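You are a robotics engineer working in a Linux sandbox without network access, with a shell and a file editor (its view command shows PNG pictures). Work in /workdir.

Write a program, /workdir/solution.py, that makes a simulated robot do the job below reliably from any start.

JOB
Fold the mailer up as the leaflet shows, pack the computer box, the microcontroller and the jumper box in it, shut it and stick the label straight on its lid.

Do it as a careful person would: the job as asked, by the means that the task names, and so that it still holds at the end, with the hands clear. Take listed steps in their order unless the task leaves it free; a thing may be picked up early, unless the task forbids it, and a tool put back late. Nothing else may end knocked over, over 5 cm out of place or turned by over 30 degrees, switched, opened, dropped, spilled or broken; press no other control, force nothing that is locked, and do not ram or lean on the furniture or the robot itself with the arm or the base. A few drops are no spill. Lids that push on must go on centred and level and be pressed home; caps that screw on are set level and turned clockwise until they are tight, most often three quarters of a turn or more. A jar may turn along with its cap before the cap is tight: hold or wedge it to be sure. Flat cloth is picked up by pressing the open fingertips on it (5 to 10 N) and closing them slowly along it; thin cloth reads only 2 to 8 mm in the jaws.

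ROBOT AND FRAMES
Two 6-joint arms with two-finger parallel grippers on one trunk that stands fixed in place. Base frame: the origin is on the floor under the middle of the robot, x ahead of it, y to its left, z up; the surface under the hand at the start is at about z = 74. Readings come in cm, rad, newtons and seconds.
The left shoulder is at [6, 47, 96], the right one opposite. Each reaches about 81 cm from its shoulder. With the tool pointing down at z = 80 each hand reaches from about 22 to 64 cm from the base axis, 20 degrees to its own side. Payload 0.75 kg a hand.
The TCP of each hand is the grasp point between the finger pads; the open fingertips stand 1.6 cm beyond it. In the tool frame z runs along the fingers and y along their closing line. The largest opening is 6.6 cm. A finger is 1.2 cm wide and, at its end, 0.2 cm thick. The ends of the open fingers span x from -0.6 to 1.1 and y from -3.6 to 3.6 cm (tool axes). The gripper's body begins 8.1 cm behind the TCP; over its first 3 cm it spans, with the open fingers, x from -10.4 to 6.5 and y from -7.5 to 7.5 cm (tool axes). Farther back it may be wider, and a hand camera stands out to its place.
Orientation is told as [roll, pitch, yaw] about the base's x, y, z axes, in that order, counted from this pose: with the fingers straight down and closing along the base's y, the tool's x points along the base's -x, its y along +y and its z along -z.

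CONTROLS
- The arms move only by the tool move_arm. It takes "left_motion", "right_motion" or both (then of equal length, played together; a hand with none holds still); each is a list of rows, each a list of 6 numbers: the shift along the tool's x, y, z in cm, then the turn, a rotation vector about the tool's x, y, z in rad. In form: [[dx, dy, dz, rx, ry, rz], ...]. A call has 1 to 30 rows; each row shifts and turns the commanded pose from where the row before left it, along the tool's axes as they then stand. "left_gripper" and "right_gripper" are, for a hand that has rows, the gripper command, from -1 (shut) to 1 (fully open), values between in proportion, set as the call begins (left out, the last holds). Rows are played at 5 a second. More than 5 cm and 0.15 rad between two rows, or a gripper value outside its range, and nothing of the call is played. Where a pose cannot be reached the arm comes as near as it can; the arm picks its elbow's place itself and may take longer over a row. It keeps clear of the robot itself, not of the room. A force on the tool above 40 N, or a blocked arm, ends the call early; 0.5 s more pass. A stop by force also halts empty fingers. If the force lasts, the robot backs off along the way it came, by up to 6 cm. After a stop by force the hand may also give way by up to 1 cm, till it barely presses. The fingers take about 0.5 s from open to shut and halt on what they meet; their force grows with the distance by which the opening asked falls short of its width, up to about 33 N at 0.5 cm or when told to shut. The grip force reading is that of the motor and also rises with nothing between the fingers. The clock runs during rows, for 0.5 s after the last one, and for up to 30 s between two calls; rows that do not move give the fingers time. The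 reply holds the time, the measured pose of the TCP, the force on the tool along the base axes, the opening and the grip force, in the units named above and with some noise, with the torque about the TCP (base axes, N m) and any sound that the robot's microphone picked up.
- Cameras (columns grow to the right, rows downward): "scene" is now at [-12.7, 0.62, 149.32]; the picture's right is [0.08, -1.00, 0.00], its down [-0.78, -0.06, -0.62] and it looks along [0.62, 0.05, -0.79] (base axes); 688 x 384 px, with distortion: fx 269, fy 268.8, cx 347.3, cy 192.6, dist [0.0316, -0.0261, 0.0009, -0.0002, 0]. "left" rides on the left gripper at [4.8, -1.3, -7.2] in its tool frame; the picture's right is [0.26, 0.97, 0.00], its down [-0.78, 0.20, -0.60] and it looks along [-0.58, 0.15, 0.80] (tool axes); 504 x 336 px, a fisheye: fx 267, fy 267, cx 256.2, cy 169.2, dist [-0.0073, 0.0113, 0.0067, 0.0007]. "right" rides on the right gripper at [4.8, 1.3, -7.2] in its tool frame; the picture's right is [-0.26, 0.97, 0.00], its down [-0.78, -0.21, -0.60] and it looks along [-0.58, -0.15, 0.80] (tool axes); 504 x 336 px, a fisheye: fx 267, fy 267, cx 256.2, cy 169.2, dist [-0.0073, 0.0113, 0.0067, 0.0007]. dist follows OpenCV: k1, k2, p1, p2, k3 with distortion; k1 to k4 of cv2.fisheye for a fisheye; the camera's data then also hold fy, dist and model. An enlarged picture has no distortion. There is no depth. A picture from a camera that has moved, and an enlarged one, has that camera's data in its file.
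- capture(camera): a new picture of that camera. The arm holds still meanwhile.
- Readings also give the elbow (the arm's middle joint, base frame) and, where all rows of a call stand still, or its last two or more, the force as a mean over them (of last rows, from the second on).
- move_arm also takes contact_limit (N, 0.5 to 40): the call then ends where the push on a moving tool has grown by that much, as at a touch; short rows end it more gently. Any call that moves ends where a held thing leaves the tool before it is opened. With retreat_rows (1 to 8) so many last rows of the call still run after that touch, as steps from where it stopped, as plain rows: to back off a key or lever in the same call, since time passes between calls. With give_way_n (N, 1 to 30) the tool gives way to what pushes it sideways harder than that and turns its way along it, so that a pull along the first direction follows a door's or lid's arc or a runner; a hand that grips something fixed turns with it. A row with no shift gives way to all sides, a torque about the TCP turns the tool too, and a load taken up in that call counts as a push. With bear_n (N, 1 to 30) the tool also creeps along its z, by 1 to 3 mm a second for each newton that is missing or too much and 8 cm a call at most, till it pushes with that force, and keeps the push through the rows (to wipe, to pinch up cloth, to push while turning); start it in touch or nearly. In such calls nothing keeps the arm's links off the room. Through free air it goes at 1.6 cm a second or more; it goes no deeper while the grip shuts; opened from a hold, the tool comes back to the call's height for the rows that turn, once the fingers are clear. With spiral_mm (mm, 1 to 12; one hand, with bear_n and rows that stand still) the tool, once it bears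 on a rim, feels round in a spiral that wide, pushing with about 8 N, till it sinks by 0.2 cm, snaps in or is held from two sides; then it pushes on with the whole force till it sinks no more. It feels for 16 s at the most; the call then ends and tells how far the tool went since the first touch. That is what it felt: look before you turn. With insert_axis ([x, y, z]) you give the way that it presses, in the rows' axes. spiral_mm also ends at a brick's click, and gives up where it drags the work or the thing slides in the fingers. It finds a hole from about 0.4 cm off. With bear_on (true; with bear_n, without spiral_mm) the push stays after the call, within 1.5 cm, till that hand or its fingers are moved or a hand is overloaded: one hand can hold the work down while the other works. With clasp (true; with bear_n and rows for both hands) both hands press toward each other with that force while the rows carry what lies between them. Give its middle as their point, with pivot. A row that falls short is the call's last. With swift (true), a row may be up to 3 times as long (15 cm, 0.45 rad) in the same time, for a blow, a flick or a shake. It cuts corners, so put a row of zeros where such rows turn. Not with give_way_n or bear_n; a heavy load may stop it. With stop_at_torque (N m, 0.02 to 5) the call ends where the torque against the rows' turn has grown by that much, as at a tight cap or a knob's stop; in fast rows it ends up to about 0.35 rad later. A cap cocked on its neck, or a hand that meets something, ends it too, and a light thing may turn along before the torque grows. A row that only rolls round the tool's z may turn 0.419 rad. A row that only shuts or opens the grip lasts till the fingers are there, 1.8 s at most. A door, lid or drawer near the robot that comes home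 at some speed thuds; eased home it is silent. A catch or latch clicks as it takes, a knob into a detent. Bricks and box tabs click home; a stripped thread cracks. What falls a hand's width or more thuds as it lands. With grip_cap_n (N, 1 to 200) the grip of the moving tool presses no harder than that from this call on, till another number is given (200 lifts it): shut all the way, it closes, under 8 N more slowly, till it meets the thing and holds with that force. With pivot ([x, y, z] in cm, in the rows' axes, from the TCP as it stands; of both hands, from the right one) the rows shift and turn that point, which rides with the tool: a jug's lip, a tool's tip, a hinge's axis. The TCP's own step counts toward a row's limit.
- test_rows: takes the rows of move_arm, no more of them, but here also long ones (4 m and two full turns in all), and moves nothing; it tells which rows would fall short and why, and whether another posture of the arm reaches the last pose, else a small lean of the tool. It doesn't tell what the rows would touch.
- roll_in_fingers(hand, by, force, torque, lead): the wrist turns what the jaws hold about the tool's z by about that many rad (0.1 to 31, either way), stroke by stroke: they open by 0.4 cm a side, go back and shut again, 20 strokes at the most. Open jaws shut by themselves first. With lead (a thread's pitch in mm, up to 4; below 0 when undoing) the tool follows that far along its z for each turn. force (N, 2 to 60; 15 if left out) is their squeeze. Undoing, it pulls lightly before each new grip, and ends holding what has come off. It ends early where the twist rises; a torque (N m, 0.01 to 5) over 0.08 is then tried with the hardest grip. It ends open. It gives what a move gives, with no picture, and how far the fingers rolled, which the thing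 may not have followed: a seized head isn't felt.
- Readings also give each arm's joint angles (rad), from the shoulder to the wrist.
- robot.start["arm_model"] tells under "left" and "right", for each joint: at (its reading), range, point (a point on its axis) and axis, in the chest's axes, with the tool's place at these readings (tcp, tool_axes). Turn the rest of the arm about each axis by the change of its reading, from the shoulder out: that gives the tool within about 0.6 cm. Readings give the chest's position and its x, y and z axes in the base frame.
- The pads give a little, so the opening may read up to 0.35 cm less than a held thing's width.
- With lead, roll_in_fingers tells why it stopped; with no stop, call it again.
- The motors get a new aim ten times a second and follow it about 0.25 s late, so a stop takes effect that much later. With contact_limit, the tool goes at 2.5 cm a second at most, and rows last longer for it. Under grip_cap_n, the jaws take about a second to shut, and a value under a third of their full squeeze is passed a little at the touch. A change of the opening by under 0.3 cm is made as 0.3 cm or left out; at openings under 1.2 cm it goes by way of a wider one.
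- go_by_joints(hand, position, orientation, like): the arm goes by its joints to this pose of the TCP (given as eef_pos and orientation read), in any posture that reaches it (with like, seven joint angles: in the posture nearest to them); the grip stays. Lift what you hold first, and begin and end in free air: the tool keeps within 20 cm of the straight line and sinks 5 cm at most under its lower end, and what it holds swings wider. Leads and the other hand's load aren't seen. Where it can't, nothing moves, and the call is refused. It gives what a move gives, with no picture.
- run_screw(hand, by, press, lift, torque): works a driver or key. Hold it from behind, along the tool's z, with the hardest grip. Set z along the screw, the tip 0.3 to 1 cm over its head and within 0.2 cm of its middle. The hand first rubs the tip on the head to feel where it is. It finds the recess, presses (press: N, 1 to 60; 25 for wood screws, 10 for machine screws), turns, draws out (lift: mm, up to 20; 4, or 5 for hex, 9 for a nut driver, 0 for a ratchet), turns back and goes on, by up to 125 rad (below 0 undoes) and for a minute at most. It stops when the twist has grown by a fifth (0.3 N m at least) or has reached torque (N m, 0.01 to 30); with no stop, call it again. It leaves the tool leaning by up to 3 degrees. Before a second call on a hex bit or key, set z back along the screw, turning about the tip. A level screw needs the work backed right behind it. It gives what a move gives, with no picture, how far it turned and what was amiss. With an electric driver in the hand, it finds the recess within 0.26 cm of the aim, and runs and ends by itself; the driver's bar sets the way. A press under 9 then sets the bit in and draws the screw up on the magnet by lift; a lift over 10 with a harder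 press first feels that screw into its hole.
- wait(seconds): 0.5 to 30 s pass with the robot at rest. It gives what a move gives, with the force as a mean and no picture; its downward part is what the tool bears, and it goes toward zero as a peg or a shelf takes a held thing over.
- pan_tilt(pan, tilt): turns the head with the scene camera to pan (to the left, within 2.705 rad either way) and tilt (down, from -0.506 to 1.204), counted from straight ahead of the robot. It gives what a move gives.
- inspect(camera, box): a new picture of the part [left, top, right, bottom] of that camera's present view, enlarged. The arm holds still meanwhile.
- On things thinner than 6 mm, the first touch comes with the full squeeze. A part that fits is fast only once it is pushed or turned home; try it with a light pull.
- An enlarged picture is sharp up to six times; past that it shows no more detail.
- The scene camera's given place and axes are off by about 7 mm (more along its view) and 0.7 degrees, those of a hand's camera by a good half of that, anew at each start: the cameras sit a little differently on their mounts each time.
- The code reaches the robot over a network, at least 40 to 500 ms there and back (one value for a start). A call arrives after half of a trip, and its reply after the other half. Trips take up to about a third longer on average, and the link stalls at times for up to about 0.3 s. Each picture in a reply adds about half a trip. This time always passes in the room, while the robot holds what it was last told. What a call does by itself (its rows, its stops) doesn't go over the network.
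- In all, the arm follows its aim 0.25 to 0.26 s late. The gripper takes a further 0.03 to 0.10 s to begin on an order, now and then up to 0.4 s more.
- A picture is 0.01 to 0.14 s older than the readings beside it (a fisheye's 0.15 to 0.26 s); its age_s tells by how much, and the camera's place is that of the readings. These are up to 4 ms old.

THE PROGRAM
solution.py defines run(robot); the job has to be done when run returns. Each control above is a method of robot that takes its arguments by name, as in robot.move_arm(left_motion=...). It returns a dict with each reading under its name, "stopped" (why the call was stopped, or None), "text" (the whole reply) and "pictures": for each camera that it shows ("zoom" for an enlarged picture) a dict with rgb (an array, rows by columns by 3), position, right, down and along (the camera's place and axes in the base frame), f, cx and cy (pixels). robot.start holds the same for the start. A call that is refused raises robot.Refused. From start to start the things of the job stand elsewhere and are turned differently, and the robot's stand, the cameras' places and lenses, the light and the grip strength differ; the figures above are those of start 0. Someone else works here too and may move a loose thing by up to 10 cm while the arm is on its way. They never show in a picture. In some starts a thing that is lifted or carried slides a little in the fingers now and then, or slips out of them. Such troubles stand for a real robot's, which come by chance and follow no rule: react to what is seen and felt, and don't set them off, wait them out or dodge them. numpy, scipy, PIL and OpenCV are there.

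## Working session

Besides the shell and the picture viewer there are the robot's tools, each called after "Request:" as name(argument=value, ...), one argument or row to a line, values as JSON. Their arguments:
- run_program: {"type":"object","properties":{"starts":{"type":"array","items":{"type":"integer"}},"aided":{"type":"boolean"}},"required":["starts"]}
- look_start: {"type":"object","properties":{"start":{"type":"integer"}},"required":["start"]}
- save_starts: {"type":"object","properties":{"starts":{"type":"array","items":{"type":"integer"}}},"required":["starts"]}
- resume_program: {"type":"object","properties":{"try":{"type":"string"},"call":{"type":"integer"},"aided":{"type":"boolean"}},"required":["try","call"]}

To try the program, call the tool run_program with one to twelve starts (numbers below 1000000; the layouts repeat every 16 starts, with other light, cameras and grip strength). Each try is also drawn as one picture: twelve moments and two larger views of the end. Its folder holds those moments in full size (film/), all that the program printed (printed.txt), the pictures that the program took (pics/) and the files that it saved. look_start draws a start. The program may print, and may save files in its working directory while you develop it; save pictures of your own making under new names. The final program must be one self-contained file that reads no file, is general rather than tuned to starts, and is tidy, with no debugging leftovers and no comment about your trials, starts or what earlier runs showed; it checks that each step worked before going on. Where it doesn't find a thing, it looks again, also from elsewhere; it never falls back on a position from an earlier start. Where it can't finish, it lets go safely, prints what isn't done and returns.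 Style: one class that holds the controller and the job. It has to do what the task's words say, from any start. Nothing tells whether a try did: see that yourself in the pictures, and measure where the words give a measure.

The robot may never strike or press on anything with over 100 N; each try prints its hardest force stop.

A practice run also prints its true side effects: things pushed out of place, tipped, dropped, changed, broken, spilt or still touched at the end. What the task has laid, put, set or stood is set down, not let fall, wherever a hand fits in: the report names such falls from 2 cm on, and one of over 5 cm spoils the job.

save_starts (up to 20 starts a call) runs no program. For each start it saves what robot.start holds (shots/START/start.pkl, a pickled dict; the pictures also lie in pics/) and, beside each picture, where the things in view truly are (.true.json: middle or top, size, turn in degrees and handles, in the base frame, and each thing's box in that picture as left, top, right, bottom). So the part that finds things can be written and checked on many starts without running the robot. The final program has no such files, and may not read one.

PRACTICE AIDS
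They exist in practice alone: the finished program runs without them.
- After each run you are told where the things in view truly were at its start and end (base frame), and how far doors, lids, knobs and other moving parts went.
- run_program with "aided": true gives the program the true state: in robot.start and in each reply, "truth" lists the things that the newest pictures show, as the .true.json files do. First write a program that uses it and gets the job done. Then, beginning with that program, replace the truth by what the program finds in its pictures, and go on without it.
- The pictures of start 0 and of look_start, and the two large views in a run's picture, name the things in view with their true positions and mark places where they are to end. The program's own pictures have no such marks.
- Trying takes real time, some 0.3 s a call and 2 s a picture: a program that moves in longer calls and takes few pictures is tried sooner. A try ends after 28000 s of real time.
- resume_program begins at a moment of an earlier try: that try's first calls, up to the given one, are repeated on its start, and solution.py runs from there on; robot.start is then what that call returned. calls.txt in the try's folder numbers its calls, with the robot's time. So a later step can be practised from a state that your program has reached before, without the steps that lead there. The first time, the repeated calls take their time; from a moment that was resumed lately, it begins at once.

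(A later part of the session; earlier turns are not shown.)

```bash
cd /workdir; cat src/b_room.py src/c_see.py
```

```text
    # ---- keeping clear ----

    @staticmethod
    def hand_points(width):
        """Points that fill the hand, in its own frame."""
        parts = [np.mgrid[tuple(slice(a, b, (int((b - a) / 2) + 2) * 1j) for a, b in zip(*part))].reshape(3, -1).T
                 for part in HAND_PARTS]
        for z in np.linspace(1.6, -7.7, 9):
            t = min(1, (1.6 - z) / 6.9)
            parts.append([(x, side * (width / 2 + y), z) for x in (-0.15 - 2.65 * t, 0.4, 0.9 + 1.9 * t)
                          for y in (0.45 * t, 0.25 + 2.75 * t) for side in (1, -1)])
        return np.concatenate(parts)

    def solids(self, h, mailer=True):
        """What a hand has to keep clear of, as blocks: their middles, axes and half sizes."""
        def block(low, high, origin=0, axes=np.eye(3)):
            return origin + axes @ np.add(low, high) / 2, axes, np.subtract(high, low) / 2

        blocks = [block(*DECK), block((19, -99, 60), (99, 99, TABLE))]
        for name, (x, y, z, yaw) in self.things.items():
            size = vec(*SIZES[name])
            blocks.append(block(size * [-0.5, -0.5, 0], size * [0.5, 0.5, 1], vec(x, y, z), about('z', yaw)))
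        blocks += [block((28, -150, TABLE), (60, self.strip[0] - inset, TABLE + height)) for inset, height in MAT_LOAD]
        blocks.append(block((25, self.strip[1], TABLE), (53, 150, TABLE + 2)))
        if mailer:
            for panel, (_, _, _, corners) in PANELS.items():
                origin, *units = self.to_world(folded(panel, np.r_[[[0, 0, 0]], np.eye(3)], self.angles))
                blocks.append(block((*np.min(corners, 0), 0), (*np.max(corners, 0), CARD), origin, (units - origin).T))
            p, R, places, _ = self.forward(-h, self.goal[-h][0])
            reach = self.width(-h) / 2
            fingers = [((-2.8, -reach - 3, -7.7), (2.8, reach + 3, -3)), ((-1.6, -reach - 1.6, -3), (1.6, reach + 1.6, 1.6))]
            blocks += [block(*part, p, R) for part in HAND_PARTS + fingers]
            blocks += [block([-3] * 3, [3] * 3, point) for point in np.linspace(places[2], places[4], 6)]
        return [np.array(column) for column in zip(*blocks)]

    def gaps(self, h, q, points, solids):
        """The distance of the hand and forearm from each block."""
        p, R, places, _ = self.forward(h, q)
        middles, axes, halves = solids
        world = np.r_[points @ R.T + p, np.linspace(places[2], places[4], 8)]
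        out = np.abs((world - middles[:, None]) @ axes) - halves[:, None]
        distance = np.linalg.norm(np.maximum(out, 0), axis=2) + np.minimum(out.max(2), 0)
        distance[:, -8:] -= 3.5
        return distance.min(1)

    def clearance(self, h, ways, width=0, mailer=False):
        """How far the hand, but for its fingertips, keeps from everything at these waypoints; -inf if one is out of reach."""
        postures = [self.posture(h, p, R) for p, R, _, _ in ways]
        if any(q is None or abs(q[4]) < 0.15 for q in postures) or np.abs(np.diff(postures, axis=0)).max() > 2:
            return -np.inf
        solids, points = self.solids(h, mailer), self.hand_points(width)
        gaps = np.min([self.gaps(h, q, points[points[:, 2] < -1.5] if mailer else points, solids) for q in postures], axis=0)
        deck = [column[:1] for column in solids]
        gaps[0] = min(gaps[0], *(self.gaps(h, q - self.offset[h], points, deck)[0] for q in postures)) - 0.7
        return np.delete(gaps, 1).min()

    def choose(self, h, options, width=0, margin=2.0, mailer=False):
        """Of several lists of waypoints, the index of the first that is in reach and clear, else of the clearest."""
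        scores = []
        for ways in options:
            scores.append(self.clearance(h, ways, width, mailer))
            if scores[-1] >= margin:
                break
        if max(scores) == -np.inf:
            raise Setback(f'the {NAME[h]} hand cannot reach {options[0][0][0].round(1)}')
        return int(np.argmax(scores))

    def route(self, h, target, points):
        """Joint angles to pass on a clear way to the target."""
        solids, start = self.solids(h), self.goal[h][0]
        needed = np.minimum(np.minimum(self.gaps(h, start, points, solids), self.gaps(h, target, points, solids)), 2.7) - 0.3

        def slack(a, b):
            count = 3 + int(np.abs(b - a).max() / 0.07)
            return min((self.gaps(h, q, points, solids) - needed).min() for q in np.linspace(a, b, count))

        def detours(q):
            p, R, _, _ = self.forward(h, q)
            shifts = [vec(0, 0, 6), -7 * R[:, 2], vec(0, 7 * h, 7), vec(0, 0, 13), vec(0, 13 * h, 5), vec(-3, 14 * h, 14)]
            found = [self.inverse(h, p + shift, R, q) for shift in shifts]
            return [(q, 9)] + [(a, slack(q, a)) for a in found if a is not None]

        best = slack(start, target), [target]
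        if best[0] < 0:
            pairs = [(i + j, a, b, min(s, t)) for i, (a, s) in enumerate(detours(start)) for j, (b, t) in enumerate(detours(target))]
            for _, a, b, ends in sorted(pairs, key=lambda pair: pair[0])[1:]:
                if ends > best[0] and best[0] < 0:
                    stops = [q for q in (a, b) if q is not start and q is not target]
                    best = max(best, (min(ends, slack(a, b)), stops + [target]), key=lambda found: found[0])
        return best[1]

    def travel(self, h, way, grip=None, bend=1, load=None):
        """Take a hand through free air to a waypoint, round whatever stands between."""
        target = self.posture(h, *way[:2], bend)
        if target is None:
            raise Setback(f'the {NAME[h]} hand cannot reach {way[0].round(1)}')
        points = self.hand_points(max(self.width(h), grip or 0))
        if load is not None:
            points = np.r_[points, load]
        if not self.swing({h: self.route(h, target, points)}, rest=1, grip=None if grip is None else {h: grip},
                          carrying=load is not None) and load is None:
            self.jump(h, self.pose(h)[0] + 3 * UP, self.pose(h)[1], bend)
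            self.swing({h: self.route(h, target, points)}, rest=1)
        (p, R), (p2, R2, _, _) = self.pose(h), self.forward(h, target)
        miss = np.linalg.norm(p - p2) + 5 * np.linalg.norm(rotvec(R.T @ R2))
        if miss > 3 and load is None:
            raise Setback(f'the {NAME[h]} hand did not get to {way[0].round(1)}')
        if miss > 0.45:
            self.anchor(h)
            self.swing({h: [target]}, rest=1)

    def park(self, h, out=30):
        """Take a hand out of the scene camera's view of the mailer."""
        p = vec(32, self.place[1] / 2 + out * h, TABLE + 19)
        off = self.pose(h)[0] - p
        if np.hypot(off[0], off[2]) > 3 or off[1] * h < -3:
            self.travel(h, (p, lean(-90 * h, 10, -90 * h)))

    def pin(self, h, options, width=0, force=15, height=CARD):
        """Hold the mailer down with the fingertips; options are pairs of a point and tool axes."""
        index = self.choose(h, [[self.way((*point, height + up), R) for up in (-2.5, 5)] for point, R in options], width)
        point, R = options[index]
        low = height + 0.5 * abs(R[2, 0]) + 0.25 * abs(R[2, 1])
        for _ in range(3):
            self.travel(h, self.way((*point, height + 3.5), R), width)
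            free = self.force(h)[2]
            self.move({h: self.way((*point, low + 1), R)})
            self.move({h: self.way((*point, low), R, -4 * UP)}, speed=4, rest=1)
            self.lean_on({h: -force * UP})
            if not self.reading['stopped'] and self.force(h)[2] - free > force / 2:
                return
            low = self.tip(h)[2] - (0 if self.reading['stopped'] else 0.4)
            self.unpin(h)
        raise Setback('the mailer could not be held down')

    def unpin(self, h, *shifts):
        """Take the weight off, lift the hand and go on by these shifts in the mailer's frame."""
        self.lean_on({h: 0 * UP})
        tip, R = self.tip(h), about('z', -self.place[2]) @ self.pose(h)[1]
        self.move({h: [self.way(tip + shift, R) for shift in shifts or [3.5 * UP]]}, speed=15)

    # ---- pictures ----

    @staticmethod
    def camera(picture):
        return dict(rgb=picture['rgb'], maps={}, position=vec(*picture['position']), fisheye=picture.get('model') == 'fisheye',
                    axes=np.c_[picture['right'], picture['down'], picture['along']], dist=list(picture.get('dist', [0] * 5)),
                    focus=vec(picture['f'], picture.get('fy', picture['f'])), centre=vec(picture['cx'], picture['cy']))

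    def corrected(self, h, q, cam, offset, mount):
        """A hand's camera, moved from where it is read to where the joint offsets and its mount truly put it."""
        (p, R, _, _), (p2, R2, _, _) = self.forward(h, q), self.forward(h, q + offset)
        cam = shifted(cam, np.r_[R @ mount[:3], R @ mount[3:]])
        return shifted(cam, np.r_[p2 - p, rotvec(R2 @ R.T)], p)

    def hand_view(self, h):
        cam = self.camera(self.call('capture', camera=NAME[h])['pictures'][NAME[h]])
        return self.corrected(h, self.joints(h) - self.offset[h], cam, self.offset[h], self.mount[h])

    def aim_head(self, pan, tilt):
        self.call('pan_tilt', pan=pan, tilt=tilt)
        self.scene = self.camera(self.call('capture', camera='scene')['pictures']['scene'])

    def wide_view(self):
        return shifted(self.camera(self.call('capture', camera='scene')['pictures']['scene']), self.scene_error)

    def scene_view(self, points, margin=0):
        """An enlarged scene picture that holds all these points, with a margin round them."""
        points = np.concatenate([points + vec(x, y, 0) * margin for x in (-1, 1) for y in (-1, 1)])
        pixels, size = project(self.scene, points), vec(*self.scene['rgb'].shape[1::-1])
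        half = size / 2 * np.clip((np.ptp(pixels, axis=0) / size).max(), 1 / 6, 1)
        middle = np.clip((pixels.min(0) + pixels.max(0)) / 2, half, size - half)
        box = [int(v) for v in np.r_[middle - half, middle + half]]
        return shifted(self.camera(self.call('inspect', camera='scene', box=box)['pictures']['zoom']), self.scene_error)

    @staticmethod
    def tint(cam, kind):
        """How much of a thing's colour each pixel has, and which pixels are too bright to show a hand."""
        maps = cam['maps']
        if not maps:
            maps['rgb'] = cv2.GaussianBlur(cam['rgb'].astype(np.float32), (0, 0), 0.8)
            maps['light'] = maps['rgb'].sum(2)
            maps['lit'] = (maps['light'] > 0.3 * np.percentile(maps['light'], 75)).astype(np.float32)
        if kind == 'label':
            return cv2.morphologyEx(maps['rgb'].min(2), cv2.MORPH_CLOSE, np.ones((5, 5))) / 400, np.ones_like(maps['lit'])
        if kind not in maps:
            maps[kind] = maps['rgb'] @ np.float32(TINTS[kind][0]) / (maps['light'] + 30)
        return maps[kind], maps['lit']

    def edges(self, cam, kind, pixels, across, reach):
        """Where a colour ends on lines across an expected edge: the pixels, which were found and which were in plain view."""
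        tint, lit = self.tint(cam, kind)
        steps = np.arange(-round(reach) - 3, round(reach) + 3.1, 0.5)
        line = pixels[:, None] + across[:, None] * steps[:, None]
        value, lit = sample(tint, line), sample(lit, line) > 0.5
        drop = (value[:, :-8] + value[:, 2:-6] - value[:, 6:-2] - value[:, 8:]) / 2 * lit[:, 8:] * lit[:, :-8]
        best, inside = drop.argmax(1), ((pixels > 4) & (pixels < vec(*tint.shape[::-1]) - 4)).all(1)
        found = inside & (drop.max(1) > 0.04) & (best > 0) & (best < drop.shape[1] - 1)
        return pixels + across * steps[best + 4][:, None], found, inside & lit.all(1)

    @staticmethod
    def silhouette(cam, parts, step):
        """Points on the outline that convex parts have together, as weights on their corners; and the outline's direction."""
        points = np.concatenate(parts)
        seen = (points - cam['position']) @ cam['axes']
        flat, pick, rows, hulls, first = seen[:, :2] / seen[:, 2:], np.eye(len(points)), [], [], 0
        for part in parts:
            hull = first + cv2.convexHull(np.float32(1000 * flat[first:first + len(part)]), returnPoints=False).ravel()
            hulls.append((flat[hull], flat[np.roll(hull, -1)] - flat[hull]))
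            first += len(part)
            for a, b in zip(hull, np.roll(hull, -1)):
                count = int(np.linalg.norm(points[a] - points[b]) / step)
                rows += [((1 - t) * pick[a] + t * pick[b], pick[b] - pick[a]) for t in (np.arange(count) + 0.5) / max(count, 1)]
        weights, along = map(np.array, zip(*rows))
        at, out = (weights @ seen)[:, :2] / (weights @ seen)[:, 2:], (along @ flat)[:, ::-1] * [1, -1]
        probe = at + out / (np.linalg.norm(out, axis=1)[:, None] + 1e-9) * 0.4 / seen[:, 2].mean()
        free = np.ones(len(at), bool)
        for start, side in hulls:
            free &= (((probe[:, None] - start) * side[:, ::-1] * [-1, 1]).sum(2) < 0).any(1)
        return weights[free], along[free]

    def fit_shape(self, cam, kind, shape, start, spread, reaches, step=0.4):
        """Fit the values of which `shape` makes convex parts to where a colour ends; also tells the share of outline that agrees."""
        values = start = np.array(start, float)
        for reach in reaches:
            parts = shape(values)
            weights, along = self.silhouette(cam, parts, step)
            points = np.concatenate(parts)
            scale = cam['focus'][0] / np.linalg.norm(points.mean(0) - cam['position'])
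            pixels = project(cam, weights @ points)
            across = (project(cam, (weights + 0.01 * along) @ points) - pixels)[:, ::-1] * [1, -1]
            across /= np.linalg.norm(across, axis=1)[:, None] + 1e-9
            target, found, visible = self.edges(cam, kind, pixels, across, max(2, reach * scale))
            if found.sum() < 12:
                return values, 0
            trust = 1 / (1 + np.maximum(0, (weights @ points)[found, 2] - points[:, 2].min() - RIM) / 4)

            def misses(v):
                off = ((project(cam, weights[found] @ np.concatenate(shape(v))) - target[found]) * across[found]).sum(1)
                return np.r_[trust * off * 10 / scale, (v - start) / spread]

            fit = least_squares(misses, values, loss='cauchy', f_scale=max(1, 3 * reach), x_scale=spread, max_nfev=6)
            values = fit.x
        return values, (np.abs(fit.fun[:len(trust)]) < 1.8).sum() / max((visible | found).sum(), 0.4 * len(found))

    @staticmethod
    def top_view(cam, image, height):
        """A picture as from straight above, true for what lies at this height over the table."""
        pixels = project(cam, np.c_[GRID.reshape(-1, 2), np.full(GRID[..., 0].size, TABLE + height)])
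        inside = ((pixels > 0) & (pixels < image.shape[::-1])).all(1)
        return np.float32(sample(image, pixels) * inside).reshape(GRID.shape[:2])

    @staticmethod
    def search(vote, outline, yaws, rim):
        """Where in a top view of votes from -1 to 1 a shape lies best: its score and its place (x, y, yaw)."""
        half, best = int(2 * np.linalg.norm(outline, axis=1).max()) + rim, (0, None)
        vote = cv2.copyMakeBorder(np.float32(vote), half, half, half, half, cv2.BORDER_CONSTANT)
        for yaw in yaws:
            points = (outline @ about('z', yaw)[:2, :2].T * 2 + half)[:, ::-1].round().astype(np.int32)
            inside = cv2.fillPoly(np.zeros((2 * half + 1,) * 2, np.float32), [points], 1)
            shape = 2 * inside - cv2.dilate(inside, np.ones((2 * rim + 1,) * 2))
            score = cv2.matchTemplate(vote, shape, cv2.TM_CCORR) / np.abs(shape).sum()
            if score.max() > best[0]:
                best = score.max(), vec(*GRID[np.unravel_index(score.argmax(), score.shape)], yaw)
        return best

    @staticmethod
    def outline_samples(step=0.6):
        """Points along the flat blank's outline and the outward normals there."""
        points, normals = [], []
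        for a, b in zip(OUTLINE, OUTLINE[1:]):
            length, along = np.linalg.norm(b - a), unit(b - a + 1e-9)
            for d in np.linspace(0.4, length - 0.4, max(0, int((length - 0.4) / step))):
                points.append((*(a + along * d), CARD))
                normals.append((-along[1], along[0], 0))
        return np.array(points), np.array(normals)

    def match_outline(self, cam, place, reach):
        """Find where the card ends beside each point of the blank's outline: (points, pixels, pixel normals)."""
        points, normals = self.outline_samples()
        normals = normals @ about('z', place[2]).T
        points[((cam['position'] - self.to_world(points, place)) * normals).sum(1) > 0, 2] = 0
        world = self.to_world(points, place)
        pixels = project(cam, world)
        across = (project(cam, world + 0.1 * np.cross(normals, [0, 0, 1])) - pixels)[:, ::-1] * [-1, 1]
        across /= np.linalg.norm(across, axis=1)[:, None] + 1e-9
        across *= np.sign(((project(cam, world + 0.1 * normals) - pixels) * across).sum(1))[:, None]
        pixels, found, _ = self.edges(cam, 'card', pixels, across, reach)
        return points[found], pixels[found], across[found]

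    def outline_misses(self, cam, place, matches):
        points, pixels, across = matches
        return ((project(cam, self.to_world(points, place)) - pixels) * across).sum(1)

    def search_blank(self, cam):
        """The flat blank's rough place, from its shape in a top view of the table."""
        brown, lit = (self.top_view(cam, image, 0) for image in self.tint(cam, 'card'))
        light, (x, y) = self.top_view(cam, cam['maps']['light'], 0), GRID.transpose(2, 0, 1)
        lit *= light > 0.5 * np.percentile(light[(np.abs(y) < 55) & (x > 0)], 70)
        grey, card = np.percentile(brown[(lit > 0) & (np.abs(y) < 30) & (x > 0) & (x < 60)], [20, 80])
        score, place = self.search(np.clip(2 * (brown - grey) / (card - grey) - 1, -1, 1) * lit, OUTLINE, range(-45, 46, 3), 4)
        self.card_levels = grey, card
        return place if score > 0.4 else None

    def fit_blank(self, cam, place):
        """The flat blank's exact place near a rough one, or None."""
        for reach in (14, 7, 3, 3):
            matches = self.match_outline(cam, place, reach)
            if len(matches[0]) < 40:
                return None
            fit = least_squares(lambda p: self.outline_misses(cam, p, matches), place, loss='cauchy', f_scale=reach / 3)
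            place = fit.x
        return place if (np.abs(fit.fun) < 2).sum() > 70 else None

    def fit_camera(self, cam):
        """Outline matches in a picture from a camera whose pose is known only to some degrees."""
        brown, lit = self.tint(cam, 'card')
        turns = np.radians(np.mgrid[-9:10:3, -9:10:3, -9:10:3].reshape(3, -1).T)
        points, normals = self.outline_samples(1.5)
        inner, outer = (self.to_world(points + side * normals) for side in (-0.9, 0.9))

        def contrast(turn):
            moved = shifted(cam, np.r_[0, 0, 0, turn])
            a, b = project(moved, inner), project(moved, outer)
            return (np.clip(sample(brown, a) - sample(brown, b), -0.1, 0.1) * sample(lit, a) * sample(lit, b)).sum()

        tries = []
        for turn in sorted(turns, key=contrast)[-3:]:
            change = np.r_[0, 0, 0, turn]
            for reach in (20, 10, 5, 3):
                matches = self.match_outline(shifted(cam, change), self.place, reach)
                fit = least_squares(lambda c: np.r_[self.outline_misses(shifted(cam, c), self.place, matches), c[:3] / 2, c[3:] * 7],
                                    change, loss='cauchy', f_scale=max(0.7, reach / 5), x_scale=[1, 1, 1, .03, .03, .03], max_nfev=8)
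                change = fit.x
            tries.append(tuple(part[np.abs(fit.fun[:-6]) < 2] for part in matches))
        return max(tries, key=lambda matches: len(matches[0]))

    def solve_calibration(self, scene, shots):
        """Fit joint offsets, camera mounts and the blank's place to all pictures. Returns the share of points that fit."""
        spread = np.r_[[0.04] * 6, [0.3] * 3, [0.006] * 3]
        spread = np.r_[spread, spread, [0.5] * 3, [0.008] * 3, 3, 3, 5]
        start = np.r_[np.zeros(30), self.place]

        def cameras(z):
            arm = {LEFT: z[:12], RIGHT: z[12:24]}
            return [shifted(scene, z[24:30])] + [self.corrected(h, q, cam, arm[h][:6], arm[h][6:]) for h, q, cam in shots]

        def misses(z):
            parts = [self.outline_misses(cam, z[30:], found) for cam, found in zip(cameras(z), matches)]
            return np.concatenate(parts + [2 * (z - start) / spread])

        matches = [self.match_outline(scene, self.place, 4)] + [self.fit_camera(cam) for _, _, cam in shots]
        z = least_squares(misses, start, loss='soft_l1', f_scale=3, x_scale=spread, max_nfev=12).x
        matches = [self.match_outline(cam, z[30:], 5) for cam in cameras(z)]
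        fit = least_squares(misses, z, loss='soft_l1', x_scale=spread, max_nfev=8)
        z = fit.x
        for h, part in ((LEFT, z[:12]), (RIGHT, z[12:24])):
            self.goal[h] = self.goal[h][0] + part[:6] - self.offset[h], self.goal[h][1]
            self.offset[h], self.mount[h] = part[:6], part[6:]
        self.scene_error, self.place = z[24:30], z[30:]
        return min((np.abs(self.outline_misses(cam, self.place, found)) < 2.5).sum() / max(len(found[0]), 70)
                   for cam, found in zip(cameras(z), matches))
```

```bash
cd /workdir; cat src/d_survey.py src/e_place.py
```

```text
    # ---- getting to know the scene ----

    def blank_view(self, place):
        corners = [(x, y, 0) for x in (-14, 31) for y in (-25, 25)]
        return self.scene_view(self.to_world(corners, place))

    def find_blank(self):
        """The flat blank's place and an enlarged picture of it."""
        for pan, tilt in ((0, 0.9), (0.25, 0.8), (-0.25, 1.0)):
            self.aim_head(pan, tilt)
            rough = self.search_blank(shifted(self.scene, self.scene_error))
            if rough is not None:
                view = self.blank_view(rough)
                place = self.fit_blank(view, rough)
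                if place is not None:
                    return place, view
        raise Setback('the flat mailer was not found')

    def calibrate(self):
        """Look at the flat blank from several postures and work out where hands and cameras truly are."""
        views = [((0, 13, 14), 0, 0, 0), ((0, 18, 12), -95, 45, -90), ((2, 18, 12), -95, 45, 0), ((4, 14, 14), -90, 15, 90),
                 ((2, 15, 13), -60, 25, 0), ((2, 15, 14), -15, 30, 0)]
        for _ in range(3):
            for h in NAME:
                self.jump(h, vec(30, 30 * h, 100), DOWN)
            self.scene_error = np.zeros(6)
            self.place, scene = self.find_blank()
            middle, shots = vec(max(self.place[0], 32), np.clip(self.place[1], -8, 8), TABLE), []
            for point, azimuth, tilt, roll in views:
                axes = {h: lean(azimuth * h, tilt, roll * h) for h in NAME}
                targets = {h: self.posture(h, middle + vec(1, h, 1) * point - axes[h] @ TIP, axes[h]) for h in NAME}
                targets = {h: [q] for h, q in targets.items() if q is not None}
                self.swing(targets, rest=1)
                for h in targets:
                    picture = self.call('capture', camera=NAME[h])['pictures'][NAME[h]]
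                    shots.append((h, self.joints(h) - self.offset[h], self.camera(picture)))
            if self.solve_calibration(scene, shots) > 0.7:
                return
        raise Setback('the hands could not be calibrated on the blank')

    def find_strip(self):
        """How far the free part of the table reaches: right to the mat, left to the card frames and ahead to the leaflet."""
        cam, (x, y) = self.wide_view(), GRID.transpose(2, 0, 1)
        known = np.zeros(x.shape, np.uint8)
        for outline in [self.to_world(np.c_[OUTLINE, 0 * OUTLINE[:, 0]])] + [corners(*thing)[:4] for thing in self.things.items()]:
            cv2.fillPoly(known, [np.int32(2 * (outline[:, :2] - GRID[0, 0]))[:, ::-1]], 1)
        open_table = (self.top_view(cam, self.tint(cam, 'card')[1], 0) > 0.9) & (cv2.dilate(known, np.ones((7, 7))) == 0)
        beside, ahead = open_table & (x > 28) & (x < 53), open_table & (x > 52) & (np.abs(y - self.things['label'][1] - 28) < 15)
        green = self.top_view(cam, self.tint(cam, 'mat')[0], 0.6) > TINTS['mat'][1]
        brown = self.top_view(cam, self.tint(cam, 'card')[0], 1.5) > 0.3 * self.card_levels[0] + 0.7 * self.card_levels[1]
        light = self.top_view(cam, cam['maps']['light'], 0)
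        white = light > 1.18 * np.percentile(light[ahead & (x < 60)], 80)
        right = y[0, ((green & beside).sum(0) > 6) & (y[0] < self.place[1] - 15)]
        left = y[0, ((brown & beside).sum(0) > 4) & (y[0] > self.place[1] + 15)]
        back = x[((white & ahead).sum(1) > 8) & (x[:, 0] > self.things['label'][0] + 20), 0]
        self.strip = right.max(initial=-99) + 0.5, left.min(initial=99) - 0.5, back.min(initial=75) - 0.5

    def fit_thing(self, cam, name, pose, reaches=(1.2, 0.6, 0.3, 0.2)):
        """A thing's exact pose near a rough one, or None."""
        values, share = self.fit_shape(cam, name, lambda v: [corners(name, vec(v[0], v[1], pose[2], v[2]))],
                                       pose[[0, 1, 3]], vec(2, 2, 20), reaches, 0.25)
        return vec(values[0], values[1], pose[2], values[2]) if share > 0.55 else None

    def search_thing(self, cam, name, height):
        """A thing's rough pose on the free part of the table, or None."""
        tint, lit = (self.top_view(cam, image, height + SIZES[name][2] * 0.7) for image in self.tint(cam, name))
        x, y = GRID.transpose(2, 0, 1)
        allowed = (x > 19) & (x < 74) & (y > self.strip[0] - 6) & (y < self.strip[1] + 12)
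        if name == 'label':
            allowed &= (x < 60) & (y < self.place[1] - 10)
            vote = np.interp(tint, np.percentile(tint[allowed], [10, 99.5]), [-1, 1])
        else:
            vote = np.clip((tint - TINTS[name][1]) / 0.04, -1, 1) * lit
            vote[self.top_view(cam, self.tint(cam, 'mat')[0], 0.6) > 0.09 + 0.05 * (name == 'jumper box')] = -1
        yaws = range(-130, -49, 5) if name == 'label' else range(-90, 90, 9)
        score, place = self.search(np.where(allowed, vote, -1), corners(name, np.zeros(4))[:4, :2], yaws, 2)
        return vec(place[0], place[1], TABLE + height, place[2]) if score > (0.47 if name == 'label' else 0.3) else None

    def views(self):
        """Pictures of the table: from the head with the hands out of its way, then from each hand."""
        for out in (37, 45):
            for h in NAME:
                self.park(h, out)
            yield self.wide_view()
        for h in NAME:
            self.travel(h, (vec(38, self.place[1] + 19 * h, TABLE + 27), lean(0, 25, 180)), 6.6)
            yield self.hand_view(h)
            self.park(h)

    def find(self, name):
        """Find one of the goods, or the label and with it its feeder."""
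        for cam in self.views():
            pose = self.search_thing(cam, name, SIZES['feeder'][2] if name == 'label' else 0)
            if pose is not None:
                pose = self.fit_thing(cam if cam['fisheye'] else self.scene_view(corners(name, pose), 4), name, pose)
            if pose is not None:
                self.things[name] = pose
                if name == 'label':
                    self.things['feeder'] = vec(pose[0] - 6 * sind(pose[3]), pose[1] + 6 * cosd(pose[3]), TABLE, pose[3] + 90)
                return pose
        raise Setback(f'the {name} was not found')

    def overlap(self, cam, vote, place, angles, slack=0):
        """How well the mailer's shape covers what looks like card when shifted by up to `slack` cells, and that shift."""
        mask = np.zeros(vote.shape, np.float32)
        for slab in slabs(angles):
            hull = cv2.convexHull(np.int32(4 * project(cam, self.to_world(slab, place)) - 6))
            cv2.fillConvexPoly(mask, hull, 1, shift=4)
        shape = 1.5 * mask - 0.5 * cv2.dilate(mask, np.ones((7, 7)))
        score = cv2.matchTemplate(cv2.copyMakeBorder(vote, *[slack] * 4, cv2.BORDER_CONSTANT), shape, cv2.TM_CCORR)
        return score.max(), 4 * (vec(*np.unravel_index(score.argmax(), score.shape)[::-1]) - slack)

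    def fit_mailer(self, cam, doubtful):
        """The part-folded mailer's place and crease angles in a picture, and the share of its outline that agrees."""
        (brown, lit), (grey, card) = self.tint(cam, 'card'), self.card_levels
        vote = np.float32(np.clip(4 * (brown - grey) / (card - grey) - 2, -1, 1) * lit)
        vote, place, angles = cv2.resize(vote, None, fx=0.25, fy=0.25, interpolation=cv2.INTER_AREA), self.place, dict(self.angles)
        for turns in (range(-24, 25, 4), range(-3, 4, 2)):
            tries = [(*self.overlap(cam, vote, place + (0, 0, turn), angles, 24), turn) for turn in turns]
            _, shift, turn = max(tries, key=lambda found: found[0])
            origin, *ends = project(cam, self.to_world((0, 0, 3), place) + np.eye(3)[[2, 0, 1]] * [1, 1, 0])
            place = place + (*np.linalg.solve((ends - origin).T, shift), turn)
            for panel, (low, high) in doubtful.items():
                angles[panel] = max(np.linspace(low, high, 1 + int((high - low) / 5)), key=lambda angle: self.overlap(
                    cam, vote, place, {**angles, panel: angle})[0] - 0.05 * abs(angle - self.angles.get(panel, 0)))
        upright = [panel for panel in (('wall', BACK), ('wall', FRONT)) if angles.get(panel, 0) > 50]
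        fluted = [panel for panel in FLUTED if ('wall', FRONT) in upright and panel in {('wall', FRONT), *doubtful}]
        tall = ['lid'] if self.is_locked(LEFT) and self.is_locked(RIGHT) else upright[:1]
        loose = [panel for panel in dict.fromkeys([*doubtful, *tall]) if panel not in fluted]

        def shape(v):
            return [self.to_world(slab, v[:3]) for slab in slabs({**angles, **dict(zip(loose, v[3:]))})]

        if ('wall', FRONT) in upright:
            angles['wall', FRONT] = max(angles['wall', FRONT], 75)
        values, share = self.fit_shape(cam, 'card', shape, [*place, *(angles.get(panel, 0) for panel in loose)],
                                       vec(2, 2, 8, *[3] * len(loose)), (1.2, 0.6, 0.3), 0.6)
        angles.update(zip(loose, values[3:]))
        for panel in fluted:
            tries = range(50, 101) if panel[0] == 'wall' else range(-40, 115, 2)
            score, angle = max((self.fluting(cam, values[:3], {**angles, panel: a}, panel), a) for a in tries)
            angles[panel] = angle if score > 0.05 else self.angles.get(panel, 0)
        return values[:3], angles, share

    def fluting(self, cam, place, angles, panel):
        """How plainly the dashes of cut corrugated card show where a panel's upper edge would lie."""
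        edge = np.array(FLUTED[panel])
        line = np.concatenate([np.linspace(a, b, int(10 * np.linalg.norm(b - a))) for a, b in zip(edge, edge[1:])])
        points = self.to_world(folded(panel, np.c_[line, np.full(len(line), CARD / 2)], angles), place)
        light = np.array([sample(cam['maps']['light'], project(cam, points + (shift, 0, 0))) for shift in (-0.08, 0, 0.08)])
        return np.minimum(np.abs(light[:, 4:] - light[:, :-4]) / (light[:, 4:] + light[:, :-4] + 60), 0.12).mean(1).max()

    def is_locked(self, h):
        return self.angles.get(('top', h), 0) > 75

    def locate(self, doubtful=None):
        """See where the mailer is now. Creases named with a range of angles are looked for all over that range."""
        for margin in (3, 11, 4, 16, 4):
            view = self.scene_view(self.to_world(np.concatenate(slabs(self.angles))), margin)
            place, angles, share = self.fit_mailer(view, doubtful or {})
            moved = np.linalg.norm(place[:2] - self.place[:2])
            if share > 0.4 or margin > 10:
                self.place = place
            if share > 0.55 and margin < 10 and moved < 4:
                self.angles = angles
                return
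        raise Setback('the mailer was lost from sight')

    # ---- making room ----

    def choose_work_place(self):
        """Where the flat mailer leaves the hands room between the feeder, the frames and the robot."""
        x, y = self.things['label'][:2]
        self.work_place = vec(np.interp(x, [42, 47], [33.4, 34.2]), np.clip(min(y + 27.5, self.strip[1] - 25.3), -6, 12.5), -6)

    @staticmethod
    def distances(outlines):
        """A top view that tells each cell's distance from the nearest of these outlines."""
        free = np.ones(GRID.shape[:2], np.uint8)
        for outline in outlines:
            cv2.fillPoly(free, [np.int32(np.round(2 * (outline[:, :2] - GRID[0, 0])))[:, ::-1]], 0)
        return cv2.distanceTransform(free, cv2.DIST_L2, 5) / 2

    def wanted_place(self):
        """The work place, adjusted to the left hand's reach and to the room that the mailer takes up at present."""
        x, y, yaw = self.work_place
        if not self.angles.get(('wall', BACK)):
            return vec(min(33.4, self.strip[2] - 29.8), max(y, -4.4), yaw)
        return vec(x, max(y, -1) if self.is_locked(LEFT) else y, yaw)

    def parking_spots(self, name, ignored=None, reserved=()):
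        """Places for one of the goods out of the way of the folding, the best first; none if it can stay."""
        def gaps(outlines, spots, fingers=0):
            points = np.mgrid[-1:1:9j, -1:1:7j, 0:1].reshape(3, -1).T * vec(*SIZES[name]) / 2
            points = np.r_[points, [(x, side * (SIZES[name][1] / 2 + fingers), 0) for x in (-1, 0, 1) for side in (1, -1)]]
            cells = np.array([2 * ((points @ about('z', spot[3]).T + spot[:3])[:, :2] - GRID[0, 0]) for spot in spots])
            return sample(self.distances(outlines), cells[..., ::-1]).min(1)

        def field(x0, x1, y0, y1):
            return np.array([(x0, y0, 0), (x1, y0, 0), (x1, y1, 0), (x0, y1, 0)])

        blank, here, (right, left, back) = np.c_[OUTLINE, 0 * OUTLINE[:, 0]], self.things[name], self.strip
        swept = [self.to_world(blank, place) for place in np.linspace(self.place, self.wanted_place(), 5)]
        busy = swept[1:] + [self.to_world(field(*room), self.work_place) for room in HAND_ROOM] + list(reserved)
        if gaps(busy, [here])[0] > 0.3:
            return []
        others = [corners(*thing)[:4] for thing in self.things.items() if thing[0] not in (name, ignored)]
        others += [field(0, 84, -69, max(right, -69)), field(0, self.things['label'][0] + 9, min(left, 69), 69),
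                   field(0, 84, min(left + 3, 69), 69), field(0, 22.5, -69, 69), field(back, 84, -69, 69)]
        spots = np.array([(here[0] + x / 2, here[1] + y / 2, TABLE, yaw) for x in range(-24, 29, 1) for y in range(-32, 33, 2)
                          for yaw in (here[3], self.work_place[2], self.work_place[2] - 90 * np.sign(here[1] - self.place[1]))])
        room = np.minimum(np.minimum(gaps(busy + swept[:1], spots), gaps(others, spots, 1.2) + 0.3), 1.3)
        cost = 0.035 * np.linalg.norm(spots[:, :2] - here[:2], axis=1) + 0.05 * (spots[:, 3] != here[3])
        return [spots[i] for i in np.argsort(cost - room)[:40] if room[i] > 0.2]

    def parking_spot(self, name):
        """Where to put one of the goods, or None. The jumper box also makes way for the computer box."""
        reserved = []
        if name == 'jumper box':
            for spot in self.parking_spots('computer box', name)[:1]:
                reserved.append(corners('computer box', np.r_[0, 0, 0, spot[3]])[:4] * 1.35 + spot[:3])
        spots = (spot + (0, 0, 0, flip) for spot in self.parking_spots(name, reserved=reserved) for flip in (0, 180))
        return next((spot for spot in spots if self.plan_carry(name, spot)), None)

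    def slide_mailer(self):
        """Slide the mailer to the work place, one hand pressing on each of its sides; the one that goes farther presses harder."""
        start, end = self.place, self.wanted_place()

        def at(h, hold, place, up=0, force=0):
            point, tilt, away = hold
            R = about('z', (place[2] + end[2]) / 2) @ about('y', away) @ lean(-90 * h, tilt, -90 * h)
            return self.spot(self.to_world(point, place) + up * UP, R, -force * UP)

        holds, lengths = {}, {}
        for h in NAME:
            options = [((np.clip(32 - start[0] + y * h * sind(start[2]), -3, 4), y * h, CARD + 0.2), tilt, away)
                       for away in (0, 14) for y, tilt in ((19, 14), (11.5, 26))]
            options = [((-0.5, 7.9 * h, RIM + 0.3), 50, 0)] if self.is_locked(h) else options
            holds[h] = options[self.choose(h, [[at(h, hold, start, -1.5), at(h, hold, end)] for hold in options], margin=0.8)]
            lengths[h] = np.linalg.norm(at(h, holds[h], end)[0] - at(h, holds[h], start)[0])
            self.travel(h, at(h, holds[h], start, 4), 0)
        force = {h: 3 + 6 * lengths[h] / max(lengths.values()) for h in NAME}
        self.move({h: [at(h, holds[h], start, *step) for step in ((1, 0), (0, 3), (0, force[h]))] for h in NAME}, speed=5, rest=1)
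        ways = {h: [at(h, holds[h], place, 0, force[h]) for place in np.linspace(start, end, 5)[1:]] for h in NAME}
        self.move(ways, speed=4, rest=2)
        lead = dict.fromkeys(NAME, 0)
        for _ in range(3):
            lag = {h: np.clip(ways[h][-1][0] - self.pose(h)[0], -1.2, 1.2) * (1, 1, 0) for h in NAME}
            if np.linalg.norm(list(lag.values()), axis=1).max() < 0.2:
                break
            lead = {h: lead[h] + lag[h] for h in NAME}
            self.move({h: (ways[h][-1][0] + lead[h], *ways[h][-1][1:]) for h in NAME}, speed=3, rest=2)
        self.move({h: [ways[h][-1], at(h, holds[h], end), at(h, holds[h], end, 4)] for h in NAME})
        self.place = end

    def tow_mailer(self):
        """Pinch the front wall from above and bring the mailer to the work place by it."""
        start, end, angle = self.place, self.wanted_place(), self.angles['wall', FRONT]

        def at(h, place, up=0):
            R = about('z', place[2]) @ about('y', max(angle, 76) - 90) @ lean(-90 * h, 0, 180)
            return self.spot(self.to_world(self.wall_point(FRONT, angle, 3.7, 0, 0), place) - up * R[:, 2], R)

        h = max(NAME, key=lambda h: min(self.clearance(h, [at(h, start, 5), at(h, start), at(h, end)]), 1.5) + h * start[1] / 100)
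        self.travel(h, at(h, start, 5), 2.8)
        self.move({h: at(h, start)}, speed=6)
        self.move({h: at(h, start)}, rest=4, grip={h: 0}, grip_cap_n=20)
        self.move({h: [at(h, place, 0.1) for place in np.linspace(start, end, 4)[1:]]}, speed=5, turn=0.3, rest=2)
        self.move({h: at(h, end)}, rest=2, grip={h: 2.8}, grip_cap_n=200)
        self.move({h: at(h, end, 5)})
        self.place = end

    def settle(self, doubtful=None, slack=1):
        """Take the hands away, look at the mailer and bring it back to the work place if it has strayed."""
        for attempt in range(4):
            for h in NAME:
                self.park(h)
            self.locate(doubtful)
            if attempt == 3 or (np.abs(self.place - self.wanted_place()) < (slack + attempt / 4) * vec(0.9, 1.3, 3)).all():
                return
            if self.angles.get(('wall', FRONT), 0) > 55 and self.angles.get('lid', 0) < 30:
                self.tow_mailer()
            else:
                self.slide_mailer()
```

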